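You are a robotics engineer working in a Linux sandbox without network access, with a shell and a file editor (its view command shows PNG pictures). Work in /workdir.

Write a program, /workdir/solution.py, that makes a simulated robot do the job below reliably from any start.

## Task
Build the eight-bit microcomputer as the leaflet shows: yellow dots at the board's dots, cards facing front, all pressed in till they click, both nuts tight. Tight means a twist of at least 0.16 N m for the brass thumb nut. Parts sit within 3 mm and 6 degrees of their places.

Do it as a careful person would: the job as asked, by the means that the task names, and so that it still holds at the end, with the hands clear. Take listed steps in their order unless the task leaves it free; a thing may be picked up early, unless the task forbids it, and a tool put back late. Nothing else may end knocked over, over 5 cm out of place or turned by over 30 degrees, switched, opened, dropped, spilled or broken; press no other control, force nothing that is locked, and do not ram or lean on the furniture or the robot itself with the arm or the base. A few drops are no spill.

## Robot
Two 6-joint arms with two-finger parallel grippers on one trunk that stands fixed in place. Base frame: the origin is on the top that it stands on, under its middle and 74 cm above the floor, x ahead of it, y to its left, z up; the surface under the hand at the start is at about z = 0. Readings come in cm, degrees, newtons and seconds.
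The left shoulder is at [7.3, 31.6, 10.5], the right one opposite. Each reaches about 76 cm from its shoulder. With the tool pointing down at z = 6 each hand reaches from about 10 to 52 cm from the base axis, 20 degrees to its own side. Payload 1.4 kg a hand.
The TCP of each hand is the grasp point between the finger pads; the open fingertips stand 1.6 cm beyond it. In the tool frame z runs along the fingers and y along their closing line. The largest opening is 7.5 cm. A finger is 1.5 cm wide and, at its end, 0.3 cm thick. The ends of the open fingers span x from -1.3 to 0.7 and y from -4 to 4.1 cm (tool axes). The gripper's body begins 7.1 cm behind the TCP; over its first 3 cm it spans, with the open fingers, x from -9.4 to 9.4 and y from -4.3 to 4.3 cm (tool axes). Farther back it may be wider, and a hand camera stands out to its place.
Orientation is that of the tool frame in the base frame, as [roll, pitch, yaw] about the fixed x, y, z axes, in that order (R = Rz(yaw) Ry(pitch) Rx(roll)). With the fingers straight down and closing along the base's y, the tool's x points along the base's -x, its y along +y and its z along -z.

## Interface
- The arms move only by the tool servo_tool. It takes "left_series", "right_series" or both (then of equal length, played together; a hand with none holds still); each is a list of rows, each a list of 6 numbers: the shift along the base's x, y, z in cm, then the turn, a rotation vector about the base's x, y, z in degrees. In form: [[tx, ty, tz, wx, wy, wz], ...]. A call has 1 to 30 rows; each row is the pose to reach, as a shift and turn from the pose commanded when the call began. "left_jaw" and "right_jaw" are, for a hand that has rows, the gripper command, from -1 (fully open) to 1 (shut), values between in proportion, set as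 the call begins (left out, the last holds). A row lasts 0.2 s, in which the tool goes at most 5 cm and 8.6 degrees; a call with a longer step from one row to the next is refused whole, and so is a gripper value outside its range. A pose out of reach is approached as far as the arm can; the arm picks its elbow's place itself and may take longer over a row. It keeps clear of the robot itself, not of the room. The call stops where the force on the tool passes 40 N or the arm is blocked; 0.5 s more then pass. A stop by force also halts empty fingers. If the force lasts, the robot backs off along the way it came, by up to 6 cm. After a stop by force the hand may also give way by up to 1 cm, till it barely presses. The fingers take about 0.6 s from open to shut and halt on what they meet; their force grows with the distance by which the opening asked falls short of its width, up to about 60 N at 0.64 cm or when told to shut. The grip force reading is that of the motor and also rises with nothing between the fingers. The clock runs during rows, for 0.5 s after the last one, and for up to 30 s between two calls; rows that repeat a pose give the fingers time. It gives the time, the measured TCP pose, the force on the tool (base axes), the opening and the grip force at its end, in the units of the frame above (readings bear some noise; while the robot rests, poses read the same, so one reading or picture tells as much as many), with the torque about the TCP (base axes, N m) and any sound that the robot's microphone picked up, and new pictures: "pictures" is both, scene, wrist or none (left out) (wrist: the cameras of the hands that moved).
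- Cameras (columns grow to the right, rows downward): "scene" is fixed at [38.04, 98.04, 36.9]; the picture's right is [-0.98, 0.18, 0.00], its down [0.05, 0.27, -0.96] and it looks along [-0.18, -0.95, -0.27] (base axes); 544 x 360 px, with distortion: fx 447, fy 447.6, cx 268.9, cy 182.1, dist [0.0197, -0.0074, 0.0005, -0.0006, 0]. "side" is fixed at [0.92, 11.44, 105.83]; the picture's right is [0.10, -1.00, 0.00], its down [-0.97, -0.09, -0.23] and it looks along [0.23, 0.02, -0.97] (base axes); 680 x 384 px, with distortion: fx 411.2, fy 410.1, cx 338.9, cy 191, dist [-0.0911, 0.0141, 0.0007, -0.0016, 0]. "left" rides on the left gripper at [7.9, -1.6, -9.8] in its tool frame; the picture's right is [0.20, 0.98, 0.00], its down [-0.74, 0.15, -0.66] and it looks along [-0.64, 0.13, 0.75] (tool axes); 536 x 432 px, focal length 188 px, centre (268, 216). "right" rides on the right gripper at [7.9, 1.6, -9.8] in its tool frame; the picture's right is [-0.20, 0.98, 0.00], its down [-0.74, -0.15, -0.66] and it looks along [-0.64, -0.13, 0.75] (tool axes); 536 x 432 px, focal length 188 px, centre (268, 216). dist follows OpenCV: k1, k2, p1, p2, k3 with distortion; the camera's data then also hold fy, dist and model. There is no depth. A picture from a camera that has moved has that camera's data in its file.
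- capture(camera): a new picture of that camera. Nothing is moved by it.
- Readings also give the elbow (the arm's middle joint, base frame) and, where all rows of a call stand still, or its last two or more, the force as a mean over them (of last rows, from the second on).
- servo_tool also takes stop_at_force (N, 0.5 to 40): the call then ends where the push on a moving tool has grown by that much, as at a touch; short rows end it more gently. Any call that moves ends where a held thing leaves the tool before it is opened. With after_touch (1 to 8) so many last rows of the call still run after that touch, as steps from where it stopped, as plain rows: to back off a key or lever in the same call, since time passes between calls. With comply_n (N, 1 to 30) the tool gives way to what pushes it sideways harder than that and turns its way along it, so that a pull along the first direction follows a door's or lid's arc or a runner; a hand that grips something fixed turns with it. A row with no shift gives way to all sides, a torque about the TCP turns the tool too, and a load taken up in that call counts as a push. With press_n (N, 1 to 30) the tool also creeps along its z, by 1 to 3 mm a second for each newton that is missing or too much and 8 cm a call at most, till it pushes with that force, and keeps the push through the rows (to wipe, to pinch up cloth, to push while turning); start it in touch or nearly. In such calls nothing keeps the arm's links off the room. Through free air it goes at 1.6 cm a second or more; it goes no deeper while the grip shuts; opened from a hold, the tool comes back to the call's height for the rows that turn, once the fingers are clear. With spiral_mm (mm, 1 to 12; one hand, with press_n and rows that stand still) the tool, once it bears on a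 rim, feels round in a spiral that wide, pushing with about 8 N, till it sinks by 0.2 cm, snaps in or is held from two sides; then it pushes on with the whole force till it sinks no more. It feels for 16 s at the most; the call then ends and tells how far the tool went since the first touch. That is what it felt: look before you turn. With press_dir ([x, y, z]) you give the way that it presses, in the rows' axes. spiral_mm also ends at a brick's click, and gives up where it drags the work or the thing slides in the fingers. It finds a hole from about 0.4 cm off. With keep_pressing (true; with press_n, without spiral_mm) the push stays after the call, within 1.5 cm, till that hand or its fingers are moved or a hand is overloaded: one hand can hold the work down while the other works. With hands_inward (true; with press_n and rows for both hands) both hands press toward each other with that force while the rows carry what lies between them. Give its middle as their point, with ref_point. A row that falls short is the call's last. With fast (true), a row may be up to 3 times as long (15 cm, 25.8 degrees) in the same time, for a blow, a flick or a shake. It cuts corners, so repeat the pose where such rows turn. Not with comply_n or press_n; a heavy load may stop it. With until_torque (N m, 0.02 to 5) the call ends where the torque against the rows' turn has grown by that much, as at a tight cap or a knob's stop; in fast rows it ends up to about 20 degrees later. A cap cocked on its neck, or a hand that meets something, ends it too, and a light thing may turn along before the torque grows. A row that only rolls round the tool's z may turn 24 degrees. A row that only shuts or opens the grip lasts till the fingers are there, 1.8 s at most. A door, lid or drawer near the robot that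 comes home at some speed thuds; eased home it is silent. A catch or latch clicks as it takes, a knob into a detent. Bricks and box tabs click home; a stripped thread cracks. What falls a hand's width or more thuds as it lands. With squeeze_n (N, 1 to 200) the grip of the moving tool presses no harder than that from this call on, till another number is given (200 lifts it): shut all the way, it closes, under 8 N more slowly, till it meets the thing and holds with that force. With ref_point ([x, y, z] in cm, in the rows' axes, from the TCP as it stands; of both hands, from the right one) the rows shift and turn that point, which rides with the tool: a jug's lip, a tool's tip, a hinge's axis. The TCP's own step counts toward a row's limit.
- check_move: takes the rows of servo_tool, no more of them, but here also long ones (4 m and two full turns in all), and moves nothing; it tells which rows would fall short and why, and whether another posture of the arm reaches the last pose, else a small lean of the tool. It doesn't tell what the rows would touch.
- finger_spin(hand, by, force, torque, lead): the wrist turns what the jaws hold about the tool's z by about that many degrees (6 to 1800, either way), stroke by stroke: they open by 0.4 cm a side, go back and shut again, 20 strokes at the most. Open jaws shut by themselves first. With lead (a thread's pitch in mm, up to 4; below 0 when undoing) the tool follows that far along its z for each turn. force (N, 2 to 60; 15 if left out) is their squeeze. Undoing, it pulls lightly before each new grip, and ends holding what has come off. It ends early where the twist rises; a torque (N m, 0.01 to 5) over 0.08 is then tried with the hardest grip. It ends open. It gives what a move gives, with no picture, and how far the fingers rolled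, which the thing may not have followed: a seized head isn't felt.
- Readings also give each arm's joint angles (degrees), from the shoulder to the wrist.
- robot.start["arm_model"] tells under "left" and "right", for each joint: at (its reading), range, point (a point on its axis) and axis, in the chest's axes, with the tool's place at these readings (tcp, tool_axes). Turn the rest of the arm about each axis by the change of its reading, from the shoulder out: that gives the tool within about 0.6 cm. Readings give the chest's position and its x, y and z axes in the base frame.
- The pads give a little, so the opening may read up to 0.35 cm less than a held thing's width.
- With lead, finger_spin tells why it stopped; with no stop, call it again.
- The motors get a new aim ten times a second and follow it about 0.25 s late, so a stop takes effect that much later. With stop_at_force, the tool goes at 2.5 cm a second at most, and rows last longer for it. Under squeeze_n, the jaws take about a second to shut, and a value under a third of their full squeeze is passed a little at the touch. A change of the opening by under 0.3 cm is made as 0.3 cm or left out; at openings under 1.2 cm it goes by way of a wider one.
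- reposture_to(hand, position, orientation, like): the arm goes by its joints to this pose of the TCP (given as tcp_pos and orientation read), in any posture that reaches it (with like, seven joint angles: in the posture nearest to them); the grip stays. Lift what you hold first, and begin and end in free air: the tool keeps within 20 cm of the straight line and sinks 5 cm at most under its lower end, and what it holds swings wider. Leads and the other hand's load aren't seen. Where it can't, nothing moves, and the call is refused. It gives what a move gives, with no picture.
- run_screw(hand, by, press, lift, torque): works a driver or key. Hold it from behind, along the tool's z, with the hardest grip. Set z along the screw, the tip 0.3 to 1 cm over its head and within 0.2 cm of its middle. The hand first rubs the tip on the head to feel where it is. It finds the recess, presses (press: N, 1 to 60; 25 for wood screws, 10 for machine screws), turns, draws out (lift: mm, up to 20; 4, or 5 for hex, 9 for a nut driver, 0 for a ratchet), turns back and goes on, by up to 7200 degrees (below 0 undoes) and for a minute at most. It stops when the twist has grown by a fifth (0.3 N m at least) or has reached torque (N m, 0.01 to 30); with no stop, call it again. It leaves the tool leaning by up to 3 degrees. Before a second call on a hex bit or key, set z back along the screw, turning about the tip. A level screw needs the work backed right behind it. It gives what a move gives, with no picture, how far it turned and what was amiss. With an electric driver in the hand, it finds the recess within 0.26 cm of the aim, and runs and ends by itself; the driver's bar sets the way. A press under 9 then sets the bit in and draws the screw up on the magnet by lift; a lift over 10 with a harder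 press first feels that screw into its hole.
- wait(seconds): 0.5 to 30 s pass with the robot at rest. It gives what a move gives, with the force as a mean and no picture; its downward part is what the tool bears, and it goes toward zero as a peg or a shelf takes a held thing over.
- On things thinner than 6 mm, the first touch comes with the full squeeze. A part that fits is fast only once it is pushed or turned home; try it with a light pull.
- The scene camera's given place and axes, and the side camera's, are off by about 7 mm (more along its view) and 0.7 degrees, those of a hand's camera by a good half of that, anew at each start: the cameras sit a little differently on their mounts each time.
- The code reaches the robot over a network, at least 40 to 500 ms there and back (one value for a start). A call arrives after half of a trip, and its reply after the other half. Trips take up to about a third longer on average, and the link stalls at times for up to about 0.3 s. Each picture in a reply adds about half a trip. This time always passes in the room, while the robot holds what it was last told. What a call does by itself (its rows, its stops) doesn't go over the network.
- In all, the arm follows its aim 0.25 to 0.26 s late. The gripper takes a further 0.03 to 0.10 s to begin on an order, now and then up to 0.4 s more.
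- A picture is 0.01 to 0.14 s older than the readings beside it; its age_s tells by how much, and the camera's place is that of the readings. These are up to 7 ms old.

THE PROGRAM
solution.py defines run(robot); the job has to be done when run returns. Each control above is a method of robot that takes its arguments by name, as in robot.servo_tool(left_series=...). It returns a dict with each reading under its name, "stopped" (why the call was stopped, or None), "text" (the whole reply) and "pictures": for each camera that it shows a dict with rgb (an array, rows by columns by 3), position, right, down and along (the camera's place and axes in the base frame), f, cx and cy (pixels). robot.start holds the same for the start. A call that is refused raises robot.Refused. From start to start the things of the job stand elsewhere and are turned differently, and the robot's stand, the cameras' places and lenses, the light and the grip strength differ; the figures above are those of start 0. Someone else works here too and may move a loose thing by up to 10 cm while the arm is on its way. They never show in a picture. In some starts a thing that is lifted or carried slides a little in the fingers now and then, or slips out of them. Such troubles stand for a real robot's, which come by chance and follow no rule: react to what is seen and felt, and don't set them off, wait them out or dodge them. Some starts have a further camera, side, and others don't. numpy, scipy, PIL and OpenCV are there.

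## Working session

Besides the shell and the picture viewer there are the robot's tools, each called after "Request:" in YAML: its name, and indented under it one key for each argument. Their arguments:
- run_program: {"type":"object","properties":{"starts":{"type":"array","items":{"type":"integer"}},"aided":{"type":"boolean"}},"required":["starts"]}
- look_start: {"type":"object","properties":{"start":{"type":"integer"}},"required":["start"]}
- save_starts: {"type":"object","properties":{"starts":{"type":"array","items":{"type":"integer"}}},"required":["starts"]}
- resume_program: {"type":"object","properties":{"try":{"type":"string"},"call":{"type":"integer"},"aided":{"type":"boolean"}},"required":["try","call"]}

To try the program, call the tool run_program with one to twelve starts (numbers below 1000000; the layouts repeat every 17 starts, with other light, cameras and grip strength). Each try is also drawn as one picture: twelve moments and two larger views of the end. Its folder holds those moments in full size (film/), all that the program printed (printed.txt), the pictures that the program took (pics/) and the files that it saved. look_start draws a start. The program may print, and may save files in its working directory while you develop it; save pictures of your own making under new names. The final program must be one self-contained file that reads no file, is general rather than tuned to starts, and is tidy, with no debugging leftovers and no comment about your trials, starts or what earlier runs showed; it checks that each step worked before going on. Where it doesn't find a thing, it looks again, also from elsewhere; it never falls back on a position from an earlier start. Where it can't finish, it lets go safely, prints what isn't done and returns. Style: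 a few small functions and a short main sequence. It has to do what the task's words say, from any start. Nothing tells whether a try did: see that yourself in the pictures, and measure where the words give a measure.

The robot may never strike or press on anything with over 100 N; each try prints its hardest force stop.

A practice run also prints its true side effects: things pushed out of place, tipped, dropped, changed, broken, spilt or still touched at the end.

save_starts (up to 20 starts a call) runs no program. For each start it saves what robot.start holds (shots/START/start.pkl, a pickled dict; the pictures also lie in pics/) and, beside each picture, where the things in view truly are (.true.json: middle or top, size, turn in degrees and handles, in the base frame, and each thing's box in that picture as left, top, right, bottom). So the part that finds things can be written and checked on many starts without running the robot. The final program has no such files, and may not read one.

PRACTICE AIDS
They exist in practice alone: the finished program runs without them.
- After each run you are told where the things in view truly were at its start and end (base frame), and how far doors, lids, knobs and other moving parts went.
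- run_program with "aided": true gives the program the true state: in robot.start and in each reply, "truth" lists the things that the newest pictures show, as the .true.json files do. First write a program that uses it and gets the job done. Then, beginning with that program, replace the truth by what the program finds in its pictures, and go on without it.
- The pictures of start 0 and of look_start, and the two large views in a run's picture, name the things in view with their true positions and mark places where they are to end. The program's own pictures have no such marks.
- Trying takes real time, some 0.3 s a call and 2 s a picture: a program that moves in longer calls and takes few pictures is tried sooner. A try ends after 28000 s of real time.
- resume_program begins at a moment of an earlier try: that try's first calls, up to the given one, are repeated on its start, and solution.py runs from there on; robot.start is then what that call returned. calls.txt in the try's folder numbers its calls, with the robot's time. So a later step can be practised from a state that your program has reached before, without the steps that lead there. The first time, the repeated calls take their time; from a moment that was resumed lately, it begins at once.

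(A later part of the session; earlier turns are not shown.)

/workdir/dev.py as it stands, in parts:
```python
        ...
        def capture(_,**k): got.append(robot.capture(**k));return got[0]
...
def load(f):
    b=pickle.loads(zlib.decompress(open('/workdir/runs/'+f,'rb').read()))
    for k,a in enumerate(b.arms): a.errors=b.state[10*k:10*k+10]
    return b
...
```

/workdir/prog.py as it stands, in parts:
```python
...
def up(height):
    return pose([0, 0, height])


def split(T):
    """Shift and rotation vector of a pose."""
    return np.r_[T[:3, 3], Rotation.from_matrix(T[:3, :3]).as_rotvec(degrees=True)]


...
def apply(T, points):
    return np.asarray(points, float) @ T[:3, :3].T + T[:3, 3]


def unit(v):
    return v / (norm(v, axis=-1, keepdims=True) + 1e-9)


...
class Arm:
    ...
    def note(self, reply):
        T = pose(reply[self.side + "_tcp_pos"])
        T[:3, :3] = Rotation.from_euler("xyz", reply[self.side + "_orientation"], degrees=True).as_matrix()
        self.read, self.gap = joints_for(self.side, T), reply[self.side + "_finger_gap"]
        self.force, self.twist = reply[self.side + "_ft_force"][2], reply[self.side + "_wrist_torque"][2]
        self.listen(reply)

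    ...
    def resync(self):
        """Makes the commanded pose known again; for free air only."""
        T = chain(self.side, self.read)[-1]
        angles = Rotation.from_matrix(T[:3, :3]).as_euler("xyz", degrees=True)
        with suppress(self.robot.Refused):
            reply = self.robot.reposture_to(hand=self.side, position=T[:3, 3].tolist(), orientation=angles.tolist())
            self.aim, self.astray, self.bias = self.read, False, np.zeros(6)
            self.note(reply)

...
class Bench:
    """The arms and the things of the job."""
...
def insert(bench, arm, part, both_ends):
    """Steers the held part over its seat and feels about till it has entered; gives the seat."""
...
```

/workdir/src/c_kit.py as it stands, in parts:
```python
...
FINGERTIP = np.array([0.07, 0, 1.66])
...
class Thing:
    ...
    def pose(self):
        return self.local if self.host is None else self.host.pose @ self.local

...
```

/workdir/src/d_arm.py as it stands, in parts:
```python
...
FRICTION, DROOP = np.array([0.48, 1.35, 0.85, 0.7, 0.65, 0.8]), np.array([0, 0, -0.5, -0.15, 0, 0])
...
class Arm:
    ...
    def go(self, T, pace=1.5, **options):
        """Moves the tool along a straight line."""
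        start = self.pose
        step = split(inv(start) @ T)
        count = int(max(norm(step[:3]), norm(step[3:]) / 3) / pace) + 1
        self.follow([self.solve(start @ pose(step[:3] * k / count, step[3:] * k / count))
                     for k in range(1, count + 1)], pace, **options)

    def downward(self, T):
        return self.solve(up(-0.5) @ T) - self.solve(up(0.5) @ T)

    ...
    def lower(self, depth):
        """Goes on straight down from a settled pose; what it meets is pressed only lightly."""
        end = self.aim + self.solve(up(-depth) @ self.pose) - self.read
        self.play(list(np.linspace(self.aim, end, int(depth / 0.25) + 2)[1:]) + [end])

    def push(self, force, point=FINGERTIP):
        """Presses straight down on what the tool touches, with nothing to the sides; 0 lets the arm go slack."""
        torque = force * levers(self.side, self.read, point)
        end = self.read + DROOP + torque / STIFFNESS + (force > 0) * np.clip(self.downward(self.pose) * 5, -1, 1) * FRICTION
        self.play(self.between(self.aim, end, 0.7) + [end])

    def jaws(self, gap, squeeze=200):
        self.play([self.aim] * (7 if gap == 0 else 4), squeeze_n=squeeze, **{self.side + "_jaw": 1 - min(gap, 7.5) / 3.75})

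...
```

View /tmp/m.png

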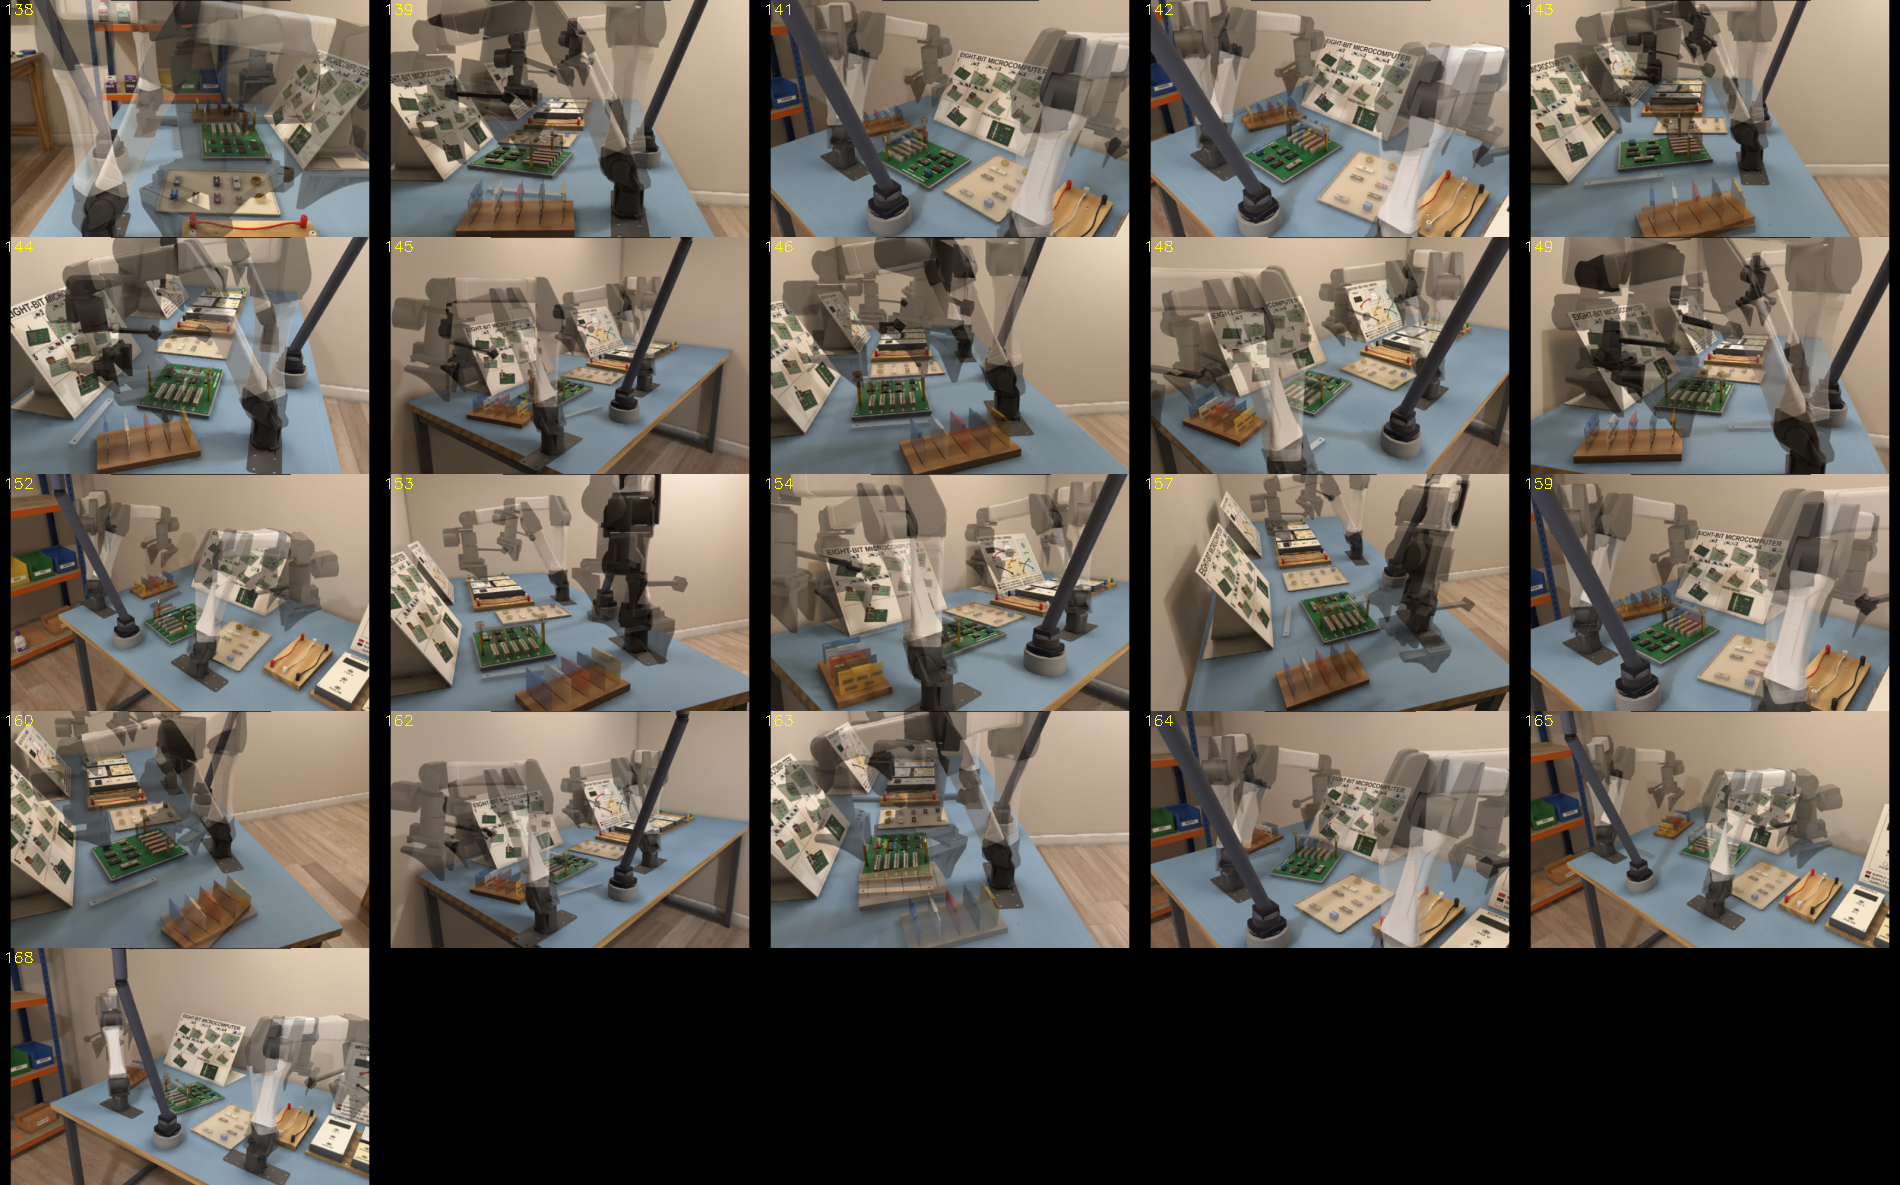

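```bash
cd /workdir; cp solution.py sol_035.py
cat > x169.py <<'EOF'
import sys; sys.path.insert(0,'/workdir')
from dev import *
def setup(robot):
    D=pickle.load(open('/workdir/runs/035_start169/data.pkl','rb'));s=[s for s in D['snaps'] if s['n']==475][0]
    b=Bench(robot);arm=b.arms[1];arm.errors[:]=s['errors'];arm.mount=s['mount'];arm.gain=s['gain']
    arm.aim=arm.read+DROOP+np.where(arm.downward(arm.pose)<0,-1,1)*FRICTION
    return b,arm
def tell(arm,tag):
    o=arm.robot.capture(camera='right');t=[(t['centre'],t['foot_top_z'],t['yaw'],t['tilt']) for t in o['truth'] if 'relay' in t['name']]
    print(tag,apply(arm.pose,FINGERTIP),split(arm.pose)[3:],arm.F,t)
EOF
cat > solution.py <<'EOF'
import sys; sys.path.insert(0,'/workdir')
from x169 import *
def run(robot):
    b,arm=setup(robot);tell(arm,'start')
    arm.lower(1.46);tell(arm,'lower')
    arm.push(0);tell(arm,'slack')
    arm.jaws(4.8);tell(arm,'open')
    arm.go(up(2)@arm.pose,1);tell(arm,'up')
EOF
```

```text
(no output)
```

Request:
resume_program:
  try: "035_start169"
  call: 481
  aided: true

```text
start 169: the program ran to its end; ended at 811 s after 9 calls; force stops 0; side effects: none; picture: runs/036_start169/film.png
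truly, at the start (base frame, cm): green main board middle [23.1, -5.9, 4.9], turned -8.0 degrees; hold-down bar middle [32.0, 14.0, 0.5], turned 92.0 degrees; white processor chip middle [30.8, -25.7, 0.8], turned -83.0 degrees; black memory chip middle [22.1, -33.6, 0.8], turned -83.0 degrees; black memory chip middle [26.0, -25.8, 0.8], turned -83.0 degrees; grey window chip middle [16.5, -27.0, 0.8], turned -83.0 degrees; purple timer chip middle [26.8, -33.0, 0.8], turned -83.0 degrees; silver clock module middle [31.7, -33.0, 0.9], turned -83.0 degrees; blue relay middle [17.3, -34.1, 1.3], turned -83.0 degrees; red circuit card middle [35.0, 26.1, 3.9], turned -94.0 degrees; yellow circuit card middle [26.6, 26.7, 3.9], turned -94.0 degrees; blue circuit card middle [43.4, 25.5, 3.9], turned -94.0 degrees; white circuit card middle [39.2, 25.8, 3.9], turned -94.0 degrees; black circuit card middle [30.8, 26.4, 3.9], turned -94.0 degrees; brass thumb nut middle [36.4, -31.6, 1.1], turned -83.0 degrees; brass thumb nut middle [35.5, -24.5, 1.1], turned -83.0 degrees
truly, at the end (base frame, cm): green main board middle [23.1, -5.9, 4.9], turned -8.0 degrees; hold-down bar middle [32.0, 14.0, 0.5], turned 92.0 degrees; white processor chip middle [29.7, -0.6, 1.9], turned -8.0 degrees; black memory chip middle [32.1, -4.9, 1.9], turned -8.0 degrees; black memory chip middle [26.4, -4.1, 1.9], turned -8.0 degrees; grey window chip middle [25.8, -8.1, 1.9], turned -8.0 degrees; purple timer chip middle [31.6, -8.9, 1.9], turned -9.0 degrees; silver clock module middle [25.2, -12.2, 1.9], turned -8.0 degrees; blue relay middle [42.2, -16.6, 0.8], turned 30.0 degrees; red circuit card middle [35.0, 26.1, 3.9], turned -94.0 degrees; yellow circuit card middle [26.6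, 26.7, 3.9], turned -94.0 degrees; blue circuit card middle [43.4, 25.5, 3.9], turned -94.0 degrees; white circuit card middle [39.2, 25.8, 3.9], turned -94.0 degrees; black circuit card middle [30.8, 26.4, 3.9], turned -94.0 degrees; brass thumb nut middle [36.3, -31.7, 1.1], turned -83.0 degrees; brass thumb nut middle [35.4, -24.5, 1.1], turned -83.0 degrees
start [ 41.09 -14.97   1.56] [138.81 -80.42  38.25] [ 0.5 -0.5  2.5] [([41.3, -15.0, 1.8], [0.8, 2.8], 30.0, 3)]
lower [ 41.12 -14.87   1.15] [138.99 -80.66  38.47] [ 0.8 -1.3  6.9] [([41.3, -15.0, 1.5], [0.5, 2.4], 30.0, 3)]
slack [ 41.12 -15.04   1.29] [138.78 -80.63  38.39] [-0.4 -1.9  0.3] [([41.3, -15.0, 1.5], [0.5, 2.4], 30.0, 3)]
open [ 41.12 -15.02   1.31] [138.78 -80.63  38.39] [-2.1 -2.8 -0.2] [([42.2, -16.6, 0.8], [0.0, 1.5], 30.0, 90)]
up [ 41.31 -14.94   3.56] [138.9  -80.7   38.64] [-0.3  0.  -2.9] [([42.2, -16.6, 0.8], [0.0, 1.5], 30.0, 90)]
```

```bash
cd /workdir; ls runs/036_start169/pics runs/036_start169/film | head -40; python - <<'EOF'
import glob,cv2,numpy as np
g=sorted(glob.glob('/workdir/runs/036_start169/pics/*.png'));f=sorted(glob.glob('/workdir/runs/036_start169/film/*'))
a=cv2.imread(g[-4]);F=cv2.imread('/workdir/runs/036_start169/film.png');print(F.shape)
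b=F[-int(F.shape[0]*.42):]
b=cv2.resize(b,(1500,int(1500*b.shape[0]/b.shape[1])))
a=cv2.resize(a[::-1,::-1],None,fx=1.2,fy=1.2);c=cv2.resize(cv2.imread(f[-1]),None,fx=1.29,fy=1.29)
top=np.zeros((a.shape[0],1500,3),np.uint8);top[:,:a.shape[1]]=a;top[:c.shape[0],a.shape[1]:a.shape[1]+c.shape[1]]=c
cv2.imwrite('/tmp/m.png',np.vstack([top,b]))
EOF
```

```text
runs/036_start169/film:
00_0s.png
01_28s.png
02_61s.png
03_116s.png
04_173s.png
05_220s.png
06_289s.png
07_357s.png
08_442s.png
09_548s.png
10_681s.png
11_811s.png

runs/036_start169/pics:
527_right.json
527_right.png
529_right.json
529_right.png
531_right.json
531_right.png
533_right.json
533_right.png
535_right.json
535_right.png
(1000, 1280, 3)
```

View /tmp/m.png

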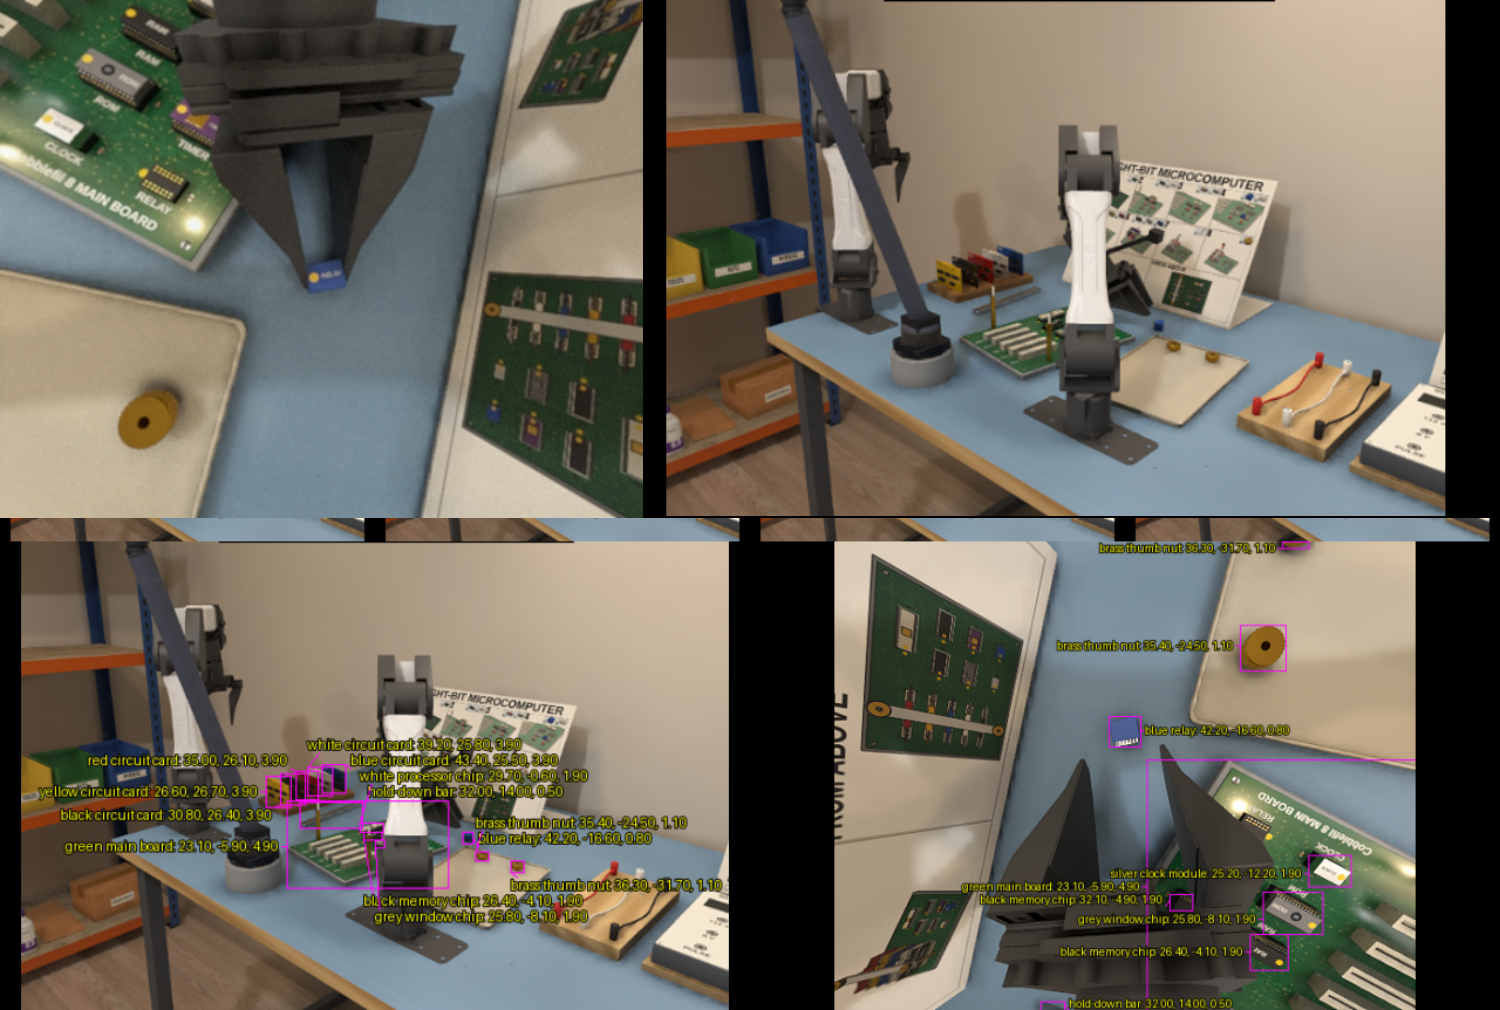

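```bash
cd /workdir; cat > solution.py <<'EOF'
import sys; sys.path.insert(0,'/workdir')
from x169 import *
def run(robot):
    b,arm=setup(robot);tell(arm,'start');print(arm.M,arm.read)
    for k in range(4):
        arm.lower(.8);tell(arm,'lower');print('   ',arm.M,arm.read)
    for c in('scene','side','left'):
        try: cv2.imwrite('my_%s.png'%c,robot.capture(camera=c)['pictures'][c]['rgb'][...,::-1])
        except Exception as e: print(e)
    arm.push(0)
    for d in([0,0,1],[-2,-1.5,0],[0,0,-1.]): arm.go(pose(d)@arm.pose,1)
    arm.lower(1.5);tell(arm,'elsewhere');print('   ',arm.M)
EOF
```

```text
(no output)
```

Request:
resume_program:
  try: "035_start169"
  call: 481
  aided: true

```text
start 169: the program ran to its end; ended at 820 s after 18 calls; force stops 0; side effects: eb relay is still touched; eb timer is still touched; picture: runs/037_start169/film.png
truly, at the start (base frame, cm): green main board middle [23.1, -5.9, 4.9], turned -8.0 degrees; hold-down bar middle [32.0, 14.0, 0.5], turned 92.0 degrees; white processor chip middle [30.8, -25.7, 0.8], turned -83.0 degrees; black memory chip middle [22.1, -33.6, 0.8], turned -83.0 degrees; black memory chip middle [26.0, -25.8, 0.8], turned -83.0 degrees; grey window chip middle [16.5, -27.0, 0.8], turned -83.0 degrees; purple timer chip middle [26.8, -33.0, 0.8], turned -83.0 degrees; silver clock module middle [31.7, -33.0, 0.9], turned -83.0 degrees; blue relay middle [17.3, -34.1, 1.3], turned -83.0 degrees; red circuit card middle [35.0, 26.1, 3.9], turned -94.0 degrees; yellow circuit card middle [26.6, 26.7, 3.9], turned -94.0 degrees; blue circuit card middle [43.4, 25.5, 3.9], turned -94.0 degrees; white circuit card middle [39.2, 25.8, 3.9], turned -94.0 degrees; black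 circuit card middle [30.8, 26.4, 3.9], turned -94.0 degrees; brass thumb nut middle [36.4, -31.6, 1.1], turned -83.0 degrees; brass thumb nut middle [35.5, -24.5, 1.1], turned -83.0 degrees
truly, at the end (base frame, cm): green main board middle [23.1, -5.9, 4.9], turned -8.0 degrees; hold-down bar middle [32.0, 14.0, 0.5], turned 92.0 degrees; white processor chip middle [29.7, -0.6, 1.9], turned -8.0 degrees; black memory chip middle [32.1, -4.9, 1.9], turned -8.0 degrees; black memory chip middle [26.4, -4.1, 1.9], turned -8.0 degrees; grey window chip middle [25.8, -8.1, 1.9], turned -8.0 degrees; purple timer chip middle [31.6, -8.9, 1.9], turned -9.0 degrees; silver clock module middle [25.2, -12.2, 1.9], turned -8.0 degrees; blue relay middle [39.8, -16.5, 1.8], turned 30.0 degrees; red circuit card middle [35.0, 26.1, 3.9], turned -94.0 degrees; yellow circuit card middle [26.6, 26.7, 3.9], turned -94.0 degrees; blue circuit card middle [43.4, 25.5, 3.9], turned -94.0 degrees; white circuit card middle [39.2, 25.8, 3.9], turned -94.0 degrees; black circuit card middle [30.8, 26.4, 3.9], turned -94.0 degrees; brass thumb nut middle [36.3, -31.7, 1.1], turned -83.0 degrees; brass thumb nut middle [35.4, -24.5, 1.1], turned -83.0 degrees
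start [ 41.09 -14.97   1.56] [138.81 -80.42  38.25] [ 0.5 -0.5  2.5] [([41.3, -15.0, 1.8], [0.8, 2.8], 30.0, 3)]
[-0.08 -0.01  0.07] [ 43.18  34.04  93.14  60.24 121.92 -70.38]
lower [ 41.13 -14.86   1.21] [138.99 -80.66  38.47] [ 0.8 -1.1  4.4] [([41.4, -15.0, 1.5], [0.5, 2.5], 30.0, 3)]
    [0.24 0.28 0.  ] [ 43.26  34.29  93.55  59.27 121.93 -70.29]
lower [ 41.14 -14.87   1.15] [138.91 -80.72  38.65] [ 1.4 -1.   8.3] [([41.4, -15.0, 1.5], [0.5, 2.4], 30.0, 3)]
    [0.53 0.52 0.02] [ 43.28  34.38  93.61  59.13 122.04 -70.2 ]
lower [ 41.27 -15.14   0.84] [138.49 -80.33  40.12] [ 0.1 -2.2 11.3] [([41.5, -15.3, 1.2], [0.2, 2.2], 30.0, 4)]
    [0.79 0.77 0.04] [ 43.24  34.58  94.68  57.73 123.14 -70.3 ]
lower [ 41.29 -15.14   0.82] [138.49 -80.27  40.32] [ 1.6 -0.9 14.1] [([41.6, -15.3, 1.2], [0.2, 2.2], 30.0, 4)]
    [1.12 1.   0.02] [ 43.27  34.58  94.79  57.57 123.27 -70.31]
elsewhere [ 39.63 -16.34   1.46] [139.2  -81.45  40.94] [ 1.2  1.2 11.1] [([39.8, -16.5, 1.8], [0.8, 2.8], 30.0, 4)]
    [ 0.83  0.89 -0.07]
```

```bash
cd /workdir; ls runs/037_start169 runs/037_start169/pics | head -40; cat > /tmp/ov.py <<'EOF'
import sys;sys.path.insert(0,'/workdir')
from prog import *
import pickle,json,glob
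ims=[]
for k in range(17):
    S=pickle.load(open('/workdir/shots/%d/start.pkl'%k,'rb'))
    for cam,P in S['pictures'].items():
        if cam not in('scene',): continue
        for side in('left','right'):
            T=pose(S[side+'_tcp_pos']);T[:3,:3]=Rotation.from_euler('xyz',S[side+'_orientation'],degrees=True).as_matrix()
            C=np.eye(4);C[:3,:3]=np.array([P['right'],P['down'],P['along']]).T;C[:3,3]=P['position']
            M=inv(C)@T;d=M[:3,3];c=abs(unit(d)@M[:3,1]);f=P.get('f',P.get('fx'))
            uv=lambda p:(lambda q:q[:,:2]/q[:,2:]*f+[P['cx'],P['cy']])(apply(M,p))
            m=uv([[-3,0,-5]])[0];H,W=P['rgb'].shape[:2];r=int(14*f/d[2])
            if d[2]>0 and r<m[0]<W-r and r*.7<m[1]<H-r*.7: ims.append((c*f/d[2],c,k,side,P['rgb'],uv,m,r,M,f,P))
ims.sort(key=lambda a:-a[1]);out=[]
for s,c,k,side,rgb,uv,m,r,M,f,P in ims[:6]:
    z=250/r;A=np.array([[z,0,250-z*m[0]],[0,z,250-z*m[1]]]);im=cv2.warpAffine(np.ascontiguousarray(rgb[...,::-1]),A,(500,500),flags=cv2.INTER_CUBIC)
    uv=lambda p:(lambda q:q[:,:2]/q[:,2:]*f+[P['cx'],P['cy']])(apply(M,p))
    ys=4*np.sign(inv(M)[1,3])
    for poly in([[-.56,ys,1.48],[-4.5,ys,-3],[.61,ys,-3],[.71,ys,1.48]],[[-9.4,ys,-7.1],[9.4,ys,-7.1],[9.4,ys,-10],[-9.4,ys,-10]]):
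        cv2.polylines(im,[np.int32(uv(poly)*z+A[:,2])],True,(0,255,0))
    cv2.putText(im,'%d %s %.2f'%(k,side,c),(3,14),0,.5,(0,255,255),1);out.append(im)
cv2.imwrite('/tmp/m.png',np.vstack([np.hstack(out[:3]),np.hstack(out[3:6])]))
EOF
python /tmp/ov.py
```

```text
runs/037_start169:
calls.txt
film
film.png
log.txt
my_left.png
my_scene.png
my_side.png
pics
printed.txt
solution.py

runs/037_start169/pics:
528_right.json
528_right.png
530_right.json
530_right.png
532_right.json
532_right.png
534_right.json
534_right.png
536_right.json
536_right.png
537_scene.json
537_scene.png
538_side.json
538_side.png
539_left.json
539_left.png
545_right.json
545_right.png
```

View /tmp/m.png

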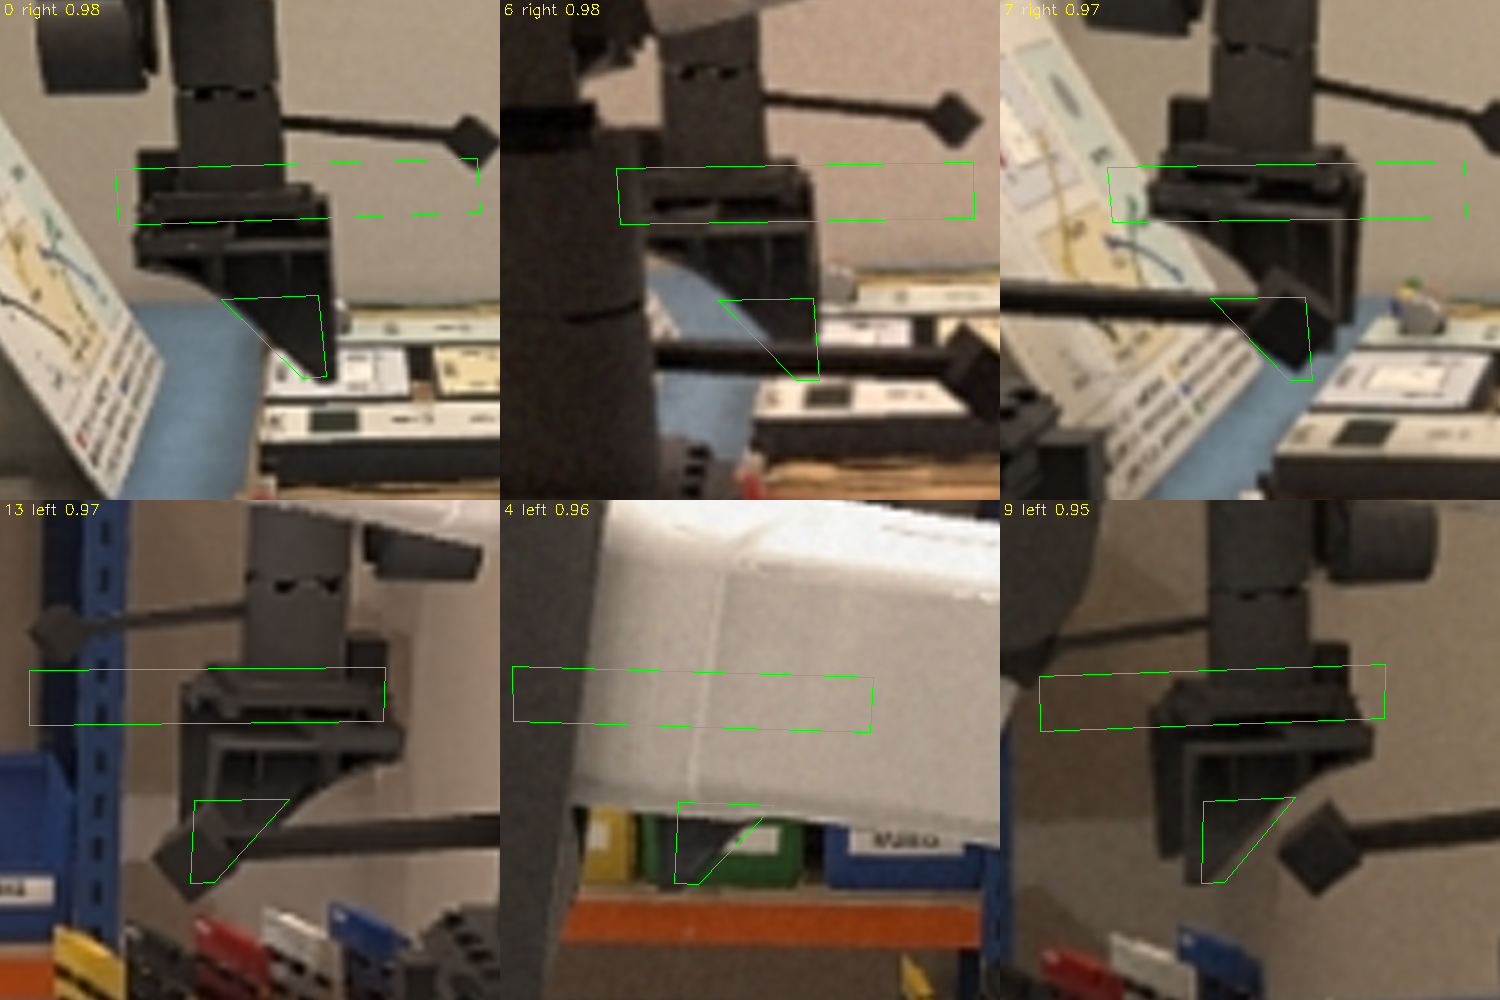

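```bash
cd /workdir
awk '/FIT bar/{f=1} /FIT back nut/{f=0} f' runs/035_start165/log.txt | grep -v "   settle\|see board\|   held\|push 2" | cut -c1-170 | head -70; echo; grep -B8 -A6 "SETBACK no clear" runs/035_start168/log.txt | cut -c1-170;  grep "landed" runs/035_start168/log.txt | awk -F'[][]' '$2>330 && $2<560' | cut -c1-140
```

```text
[885] FIT bar real 1552 cpu 118
[888]    hindrance right [81.69 54.39 48.25 67.61 87.59 -9.3 ] inf right hand would fall short: row 7, 8, 9, 10, 11, 13, 14 (row 7: the arm would meet the robot's body; s
[889]    hindrance right [81.33 47.05 61.68 56.53 86.6  -9.45] inf right hand would fall short: row 7, 8, 9, 10, 11, 13, 14 (row 7: the arm would meet the robot's body; s
[890]    hindrance left [-67.41  -4.04 140.11  57.64  83.15  21.79] inf left hand would fall short: row 7, 8, 9, 10, 11, 13, 14 (row 7: the arm would meet the robot's bod
[891]    hindrance left [-65.9   -9.52 143.07  55.26  84.7   23.66] inf left hand would fall short: row 7, 8, 9, 10, 11, 13, 14, 15 (row 7: the arm would meet the robot's
[892]    hindrance right [81.39 44.62 67.65 43.   84.83 -8.76] inf right hand would fall short: row 6, 7, 8, 9, 10, 11, 12, 13, 14, 15 (row 6: the arm would meet the robo
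[893]    hindrance right [80.95 41.2  72.43 46.66 85.56 -9.53] inf right hand would fall short: row 7, 8, 9, 10, 11, 14 (row 7: the arm would meet the robot's body; short
[894]    hindrance left [-68.69   1.35 137.14  60.18  81.8   20.05] inf left hand would fall short: row 7, 9, 10, 14 (row 7: the arm would meet the robot's body; short by
[895]    hindrance right [81.02 39.63 77.71 32.94 83.8  -8.65] inf right hand would fall short: row 6, 7, 8, 9, 10, 11, 13, 14, 15 (row 6: the arm would meet the robot's 
[896]    hindrance left [-69.77   6.67 134.17  62.85  80.63  18.43] 18 left hand would fall short: row 9, 10 (row 9: the arm would meet the robot's body; short by 0.5 cm 
[897]    hindrance right [80.54 36.27 81.73 37.32 84.48 -9.53] inf right hand would fall short: row 7, 9, 10, 14 (row 7: the arm would meet the robot's body; short by 0.8
[899]  plan bar left tilt 30 [-70.68  11.9  131.23  65.63  79.6   16.89] None 10.2s
[902]    opening +2.8
[904]     see bar  w 0.17 q 0.27 [ 2.47 -2.44 -0.85  0.64]
[904] SETBACK no arm can bring the bar to its place
[904]  recover
[909]  locate
[909]   by_seat False [-24.29 -15.73  -9.11   0.76  -0.68  80.98]
[911]   confirm bar ['0.27/0.43', '0.41/0.59', '0.24/0.33', '0.39/0.84', '0.21/0.36'] [16.47 20.06  0.89  0.36 -2.63  2.39]
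[911] FIT bar real 1579 cpu 122
[914]    hindrance right [ 78.75  50.18  56.09  59.21  85.65 -13.08] inf right hand would fall short: row 7, 8, 9, 10 (row 7: the arm would meet the other arm; short by 0
[915]    hindrance left [-37.74 -37.37 156.53  50.19 100.06  49.98] inf left hand would fall short: row 6, 7, 9, 10, 11, 13, 14 (row 6: the arm would meet the robot's bod
[917]  plan bar right tilt 10 [ 78.18  46.58  62.32  61.51  86.8  -13.91] None 6.7s
[920]    opening +2.8
[922]     see bar  w 0.26 q 0.53 [ 0.19  1.11  0.36 -0.4 ]
[923]  grip
[925]     see bar  w 0.21 q 0.50 [ 0.16 -0.05 -0.08 -0.26]
[928]   height 0.09
[937]     see bar  w 0.21 q 0.51 [-0.32  0.19 -0.01 -0.18]
[943]     see bar  w 0.23 q 0.52 [-0.02 -0.05  0.01  0.15]
[950]     see bar  w 0.22 q 0.52 [ 0.03  0.   -0.   -0.12]
[952]    grip 1.73 56.5
[953]  insert
[956]  gauge
[979]   landed [0.6 0.  1.8] miss [-0.16 -0.05  0.05] true [   0.44   -0.82    1.8  -180.      1.  ]
[981]   height -0.05
[992]   landed [0.  0.  1.8] miss [-0.09  0.2  -0.06] true [  -0.03   -0.62    1.8  -180.      1.  ]
[1005]   landed [0.  0.  1.8] miss [-0.21  0.07 -0.04] true [  -0.17   -0.8     1.8  -180.      1.  ]
[1030]   landed [0.   0.22 1.8 ] miss [-0.06  0.05 -0.09] true [  -0.01   -0.52    1.8  -180.      1.  ]
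[1043]   landed [-0.   -0.22  1.8 ] miss [-0.18  0.12 -0.08] true [  -0.19   -0.9     1.8  -180.      1.  ]
[1062]   landed [-0.22  0.    1.8 ] miss [-0.01 -0.03 -0.12] true [  -0.19   -0.9     1.8  -180.      1.  ]
[1078]   landed [ 0.22 -0.    1.8 ] miss [-0.02  0.09 -0.12] true [   0.24   -0.78    1.8  -180.      1.  ]
[1103]   landed [0.   0.44 1.8 ] miss [-0.12  0.02 -0.15] true [  -0.09   -0.41    1.8  -180.      1.  ]
[1115]   landed [-0.   -0.44  1.8 ] miss [-0.06  0.11 -0.16] true [  -0.03   -1.13    1.8  -180.      1.  ]
[1117] SETBACK the bar does not enter
[1117]  recover
[1123]   confirm board ['0.24/0.40', '0.08/0.07', '0.24/0.40', '0.07/0.06', '0.06/0.07'] [ 37.91  -5.9   -0.07   0.31   0.22 -79.77]
[1123]  set_down
[1129]    opening +2.8
[1131] FIT bar real 1922 cpu 141
[1135]    hindrance left [-33.55 -38.7  156.15  52.82 100.78  54.41] inf left hand would fall short: row 6, 7, 8, 9, 10, 11, 12, 13, 14, 15 (row 6: the arm would meet the
[1136]    hindrance right [ 78.72  53.82  48.6   62.97  85.71 -12.78] inf right hand would fall short: row 7, 8, 9, 10, 11, 13 (row 7: the arm would meet the other arm; s
[1137]    hindrance left [-39.15 -34.67 154.54  52.71  96.12  49.31] inf left hand would fall short: row 6, 7, 8, 9, 10, 11, 12, 13, 14, 15 (row 6: the arm would meet the
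[1138]    hindrance right [ 78.24  46.72  62.02  51.75  84.36 -12.86] 18 right hand would fall short: row 9, 10 (row 9: the arm would meet the other arm; short by 0.9 cm 
[1139]    hindrance left [-27.05 -41.9  157.57  53.41 106.03  60.31] inf left hand would fall short: row 6, 7, 8, 9, 10, 11, 12, 13, 14, 15 (row 6: the arm would meet the
[1141]  plan bar right tilt 10 [ 78.17  49.71  55.91  64.72  86.84 -13.58] None 10.7s
[1144]    opening +2.8
[1146]     see bar  w 0.29 q 0.47 [ 0.09 -0.64 -0.01  0.08]
[1147]  grip
[1149]     see bar  w 0.24 q 0.55 [ 0.18  0.03 -0.09 -0.17]
[1151]   height 0.08
[1159]     see bar  w 0.23 q 0.55 [-0.35  0.14 -0.    0.  ]
[1161]     see bar  w 0.22 q 0.52 [ 0.01 -0.03 -0.01 -0.1 ]
[1163]    grip 1.73 56.1
[1164]  insert
[1167]  gauge
[1178]   landed [0.6 0.  1.8] miss [-0.04  0.14 -0.13] true [   0.59   -0.03    1.8  -180.      1.  ]
[1180]   height 0.13
[1195]   landed [0.  0.  1.8] miss [-0.01 -0.08 -0.83] true [  -0.04   -0.11    0.9  -180.      1.  ]
[1198]    opening +2.8

[496]   confirm board ['0.28/0.48', '0.28/0.48', '0.09/0.08', '0.09/0.07', '0.11/0.15'] [ 29.21  13.69   0.17   0.1    0.75 -16.25]
[496]     see board  w 0.33 q 0.49 1 [ 0.04 -0.   -0.01 -0.   -0.06 -0.02]
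[496]  set_down
[499]     see tray  w 0.31 q 0.29 3 [ 0.   -0.05 -0.23  0.45  0.58 -0.47]
[502]    settle 3 [0.06 0.01 0.03] [-0.    0.12 -0.11] bias [-0.09 -0.35  0.44  0.05  0.01 -0.35]
[504]    opening +1.2
[506] FIT window chip real 1108 cpu 95
[508]  plan window chip left tilt 5 [-85.84  25.34  94.37  56.03  96.19 100.26] None 1.5s
[508] SETBACK no clear way for the left arm
[508]  recover
[512]  locate
[517]     see tray  w 0.59 q 0.45 3 [ 0.1   0.21 -0.03 -0.53 -1.92  0.57]
[517]   found window chip tray [  3.42   9.55   0.42 179.22]
[517] FIT window chip real 1125 cpu 98
[521]  plan window chip left tilt 10 [-71.95  34.29  83.44  62.35  99.26 -64.92] None 5.9s
[335]   landed [0.5  0.   0.36] miss [ 0.01  0.05 -0.11] true [0.46 0.03 0.33 0.   1.  ]
[359]   landed [0.   0.   0.36] miss [-0.1   0.13  0.02] true [-0.11  0.15  0.33  0.    0.  ]
[375]   landed [0.   0.   0.36] miss [ 0.06 -0.03 -0.03] true [ 0.05 -0.    0.23  0.    1.  ]
[392]   landed [0.   0.13 0.36] miss [-0.03  0.09  0.03] true [-0.14  0.25  0.33  0.    1.  ]
[411]   landed [-0.   -0.13  0.36] miss [ 0.04  0.12 -0.02] true [-0.04 -0.04  0.33  0.    0.  ]
[436]   landed [-0.13  0.    0.36] miss [ 0.18 -0.03 -0.03] true [-0.04 -0.04  0.23  0.    1.  ]
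[453]   landed [ 0.13 -0.    0.36] miss [-0.11  0.01 -0.03] true [-0.07  0.06  0.33  0.    0.  ]
[470]   landed [0.   0.26 0.36] miss [-0.07  0.01 -0.01] true [-0.14  0.25  0.33  0.    1.  ]
[488]   landed [ 0.   -0.26  0.36] miss [0.02 0.07 0.01] true [-0.07 -0.26  0.33  0.    1.  ]
[550]   landed [0.5  0.   0.36] miss [ 0.03 -0.06 -0.11] true [ 0.44 -0.19  0.33  0.    2.  ]
```

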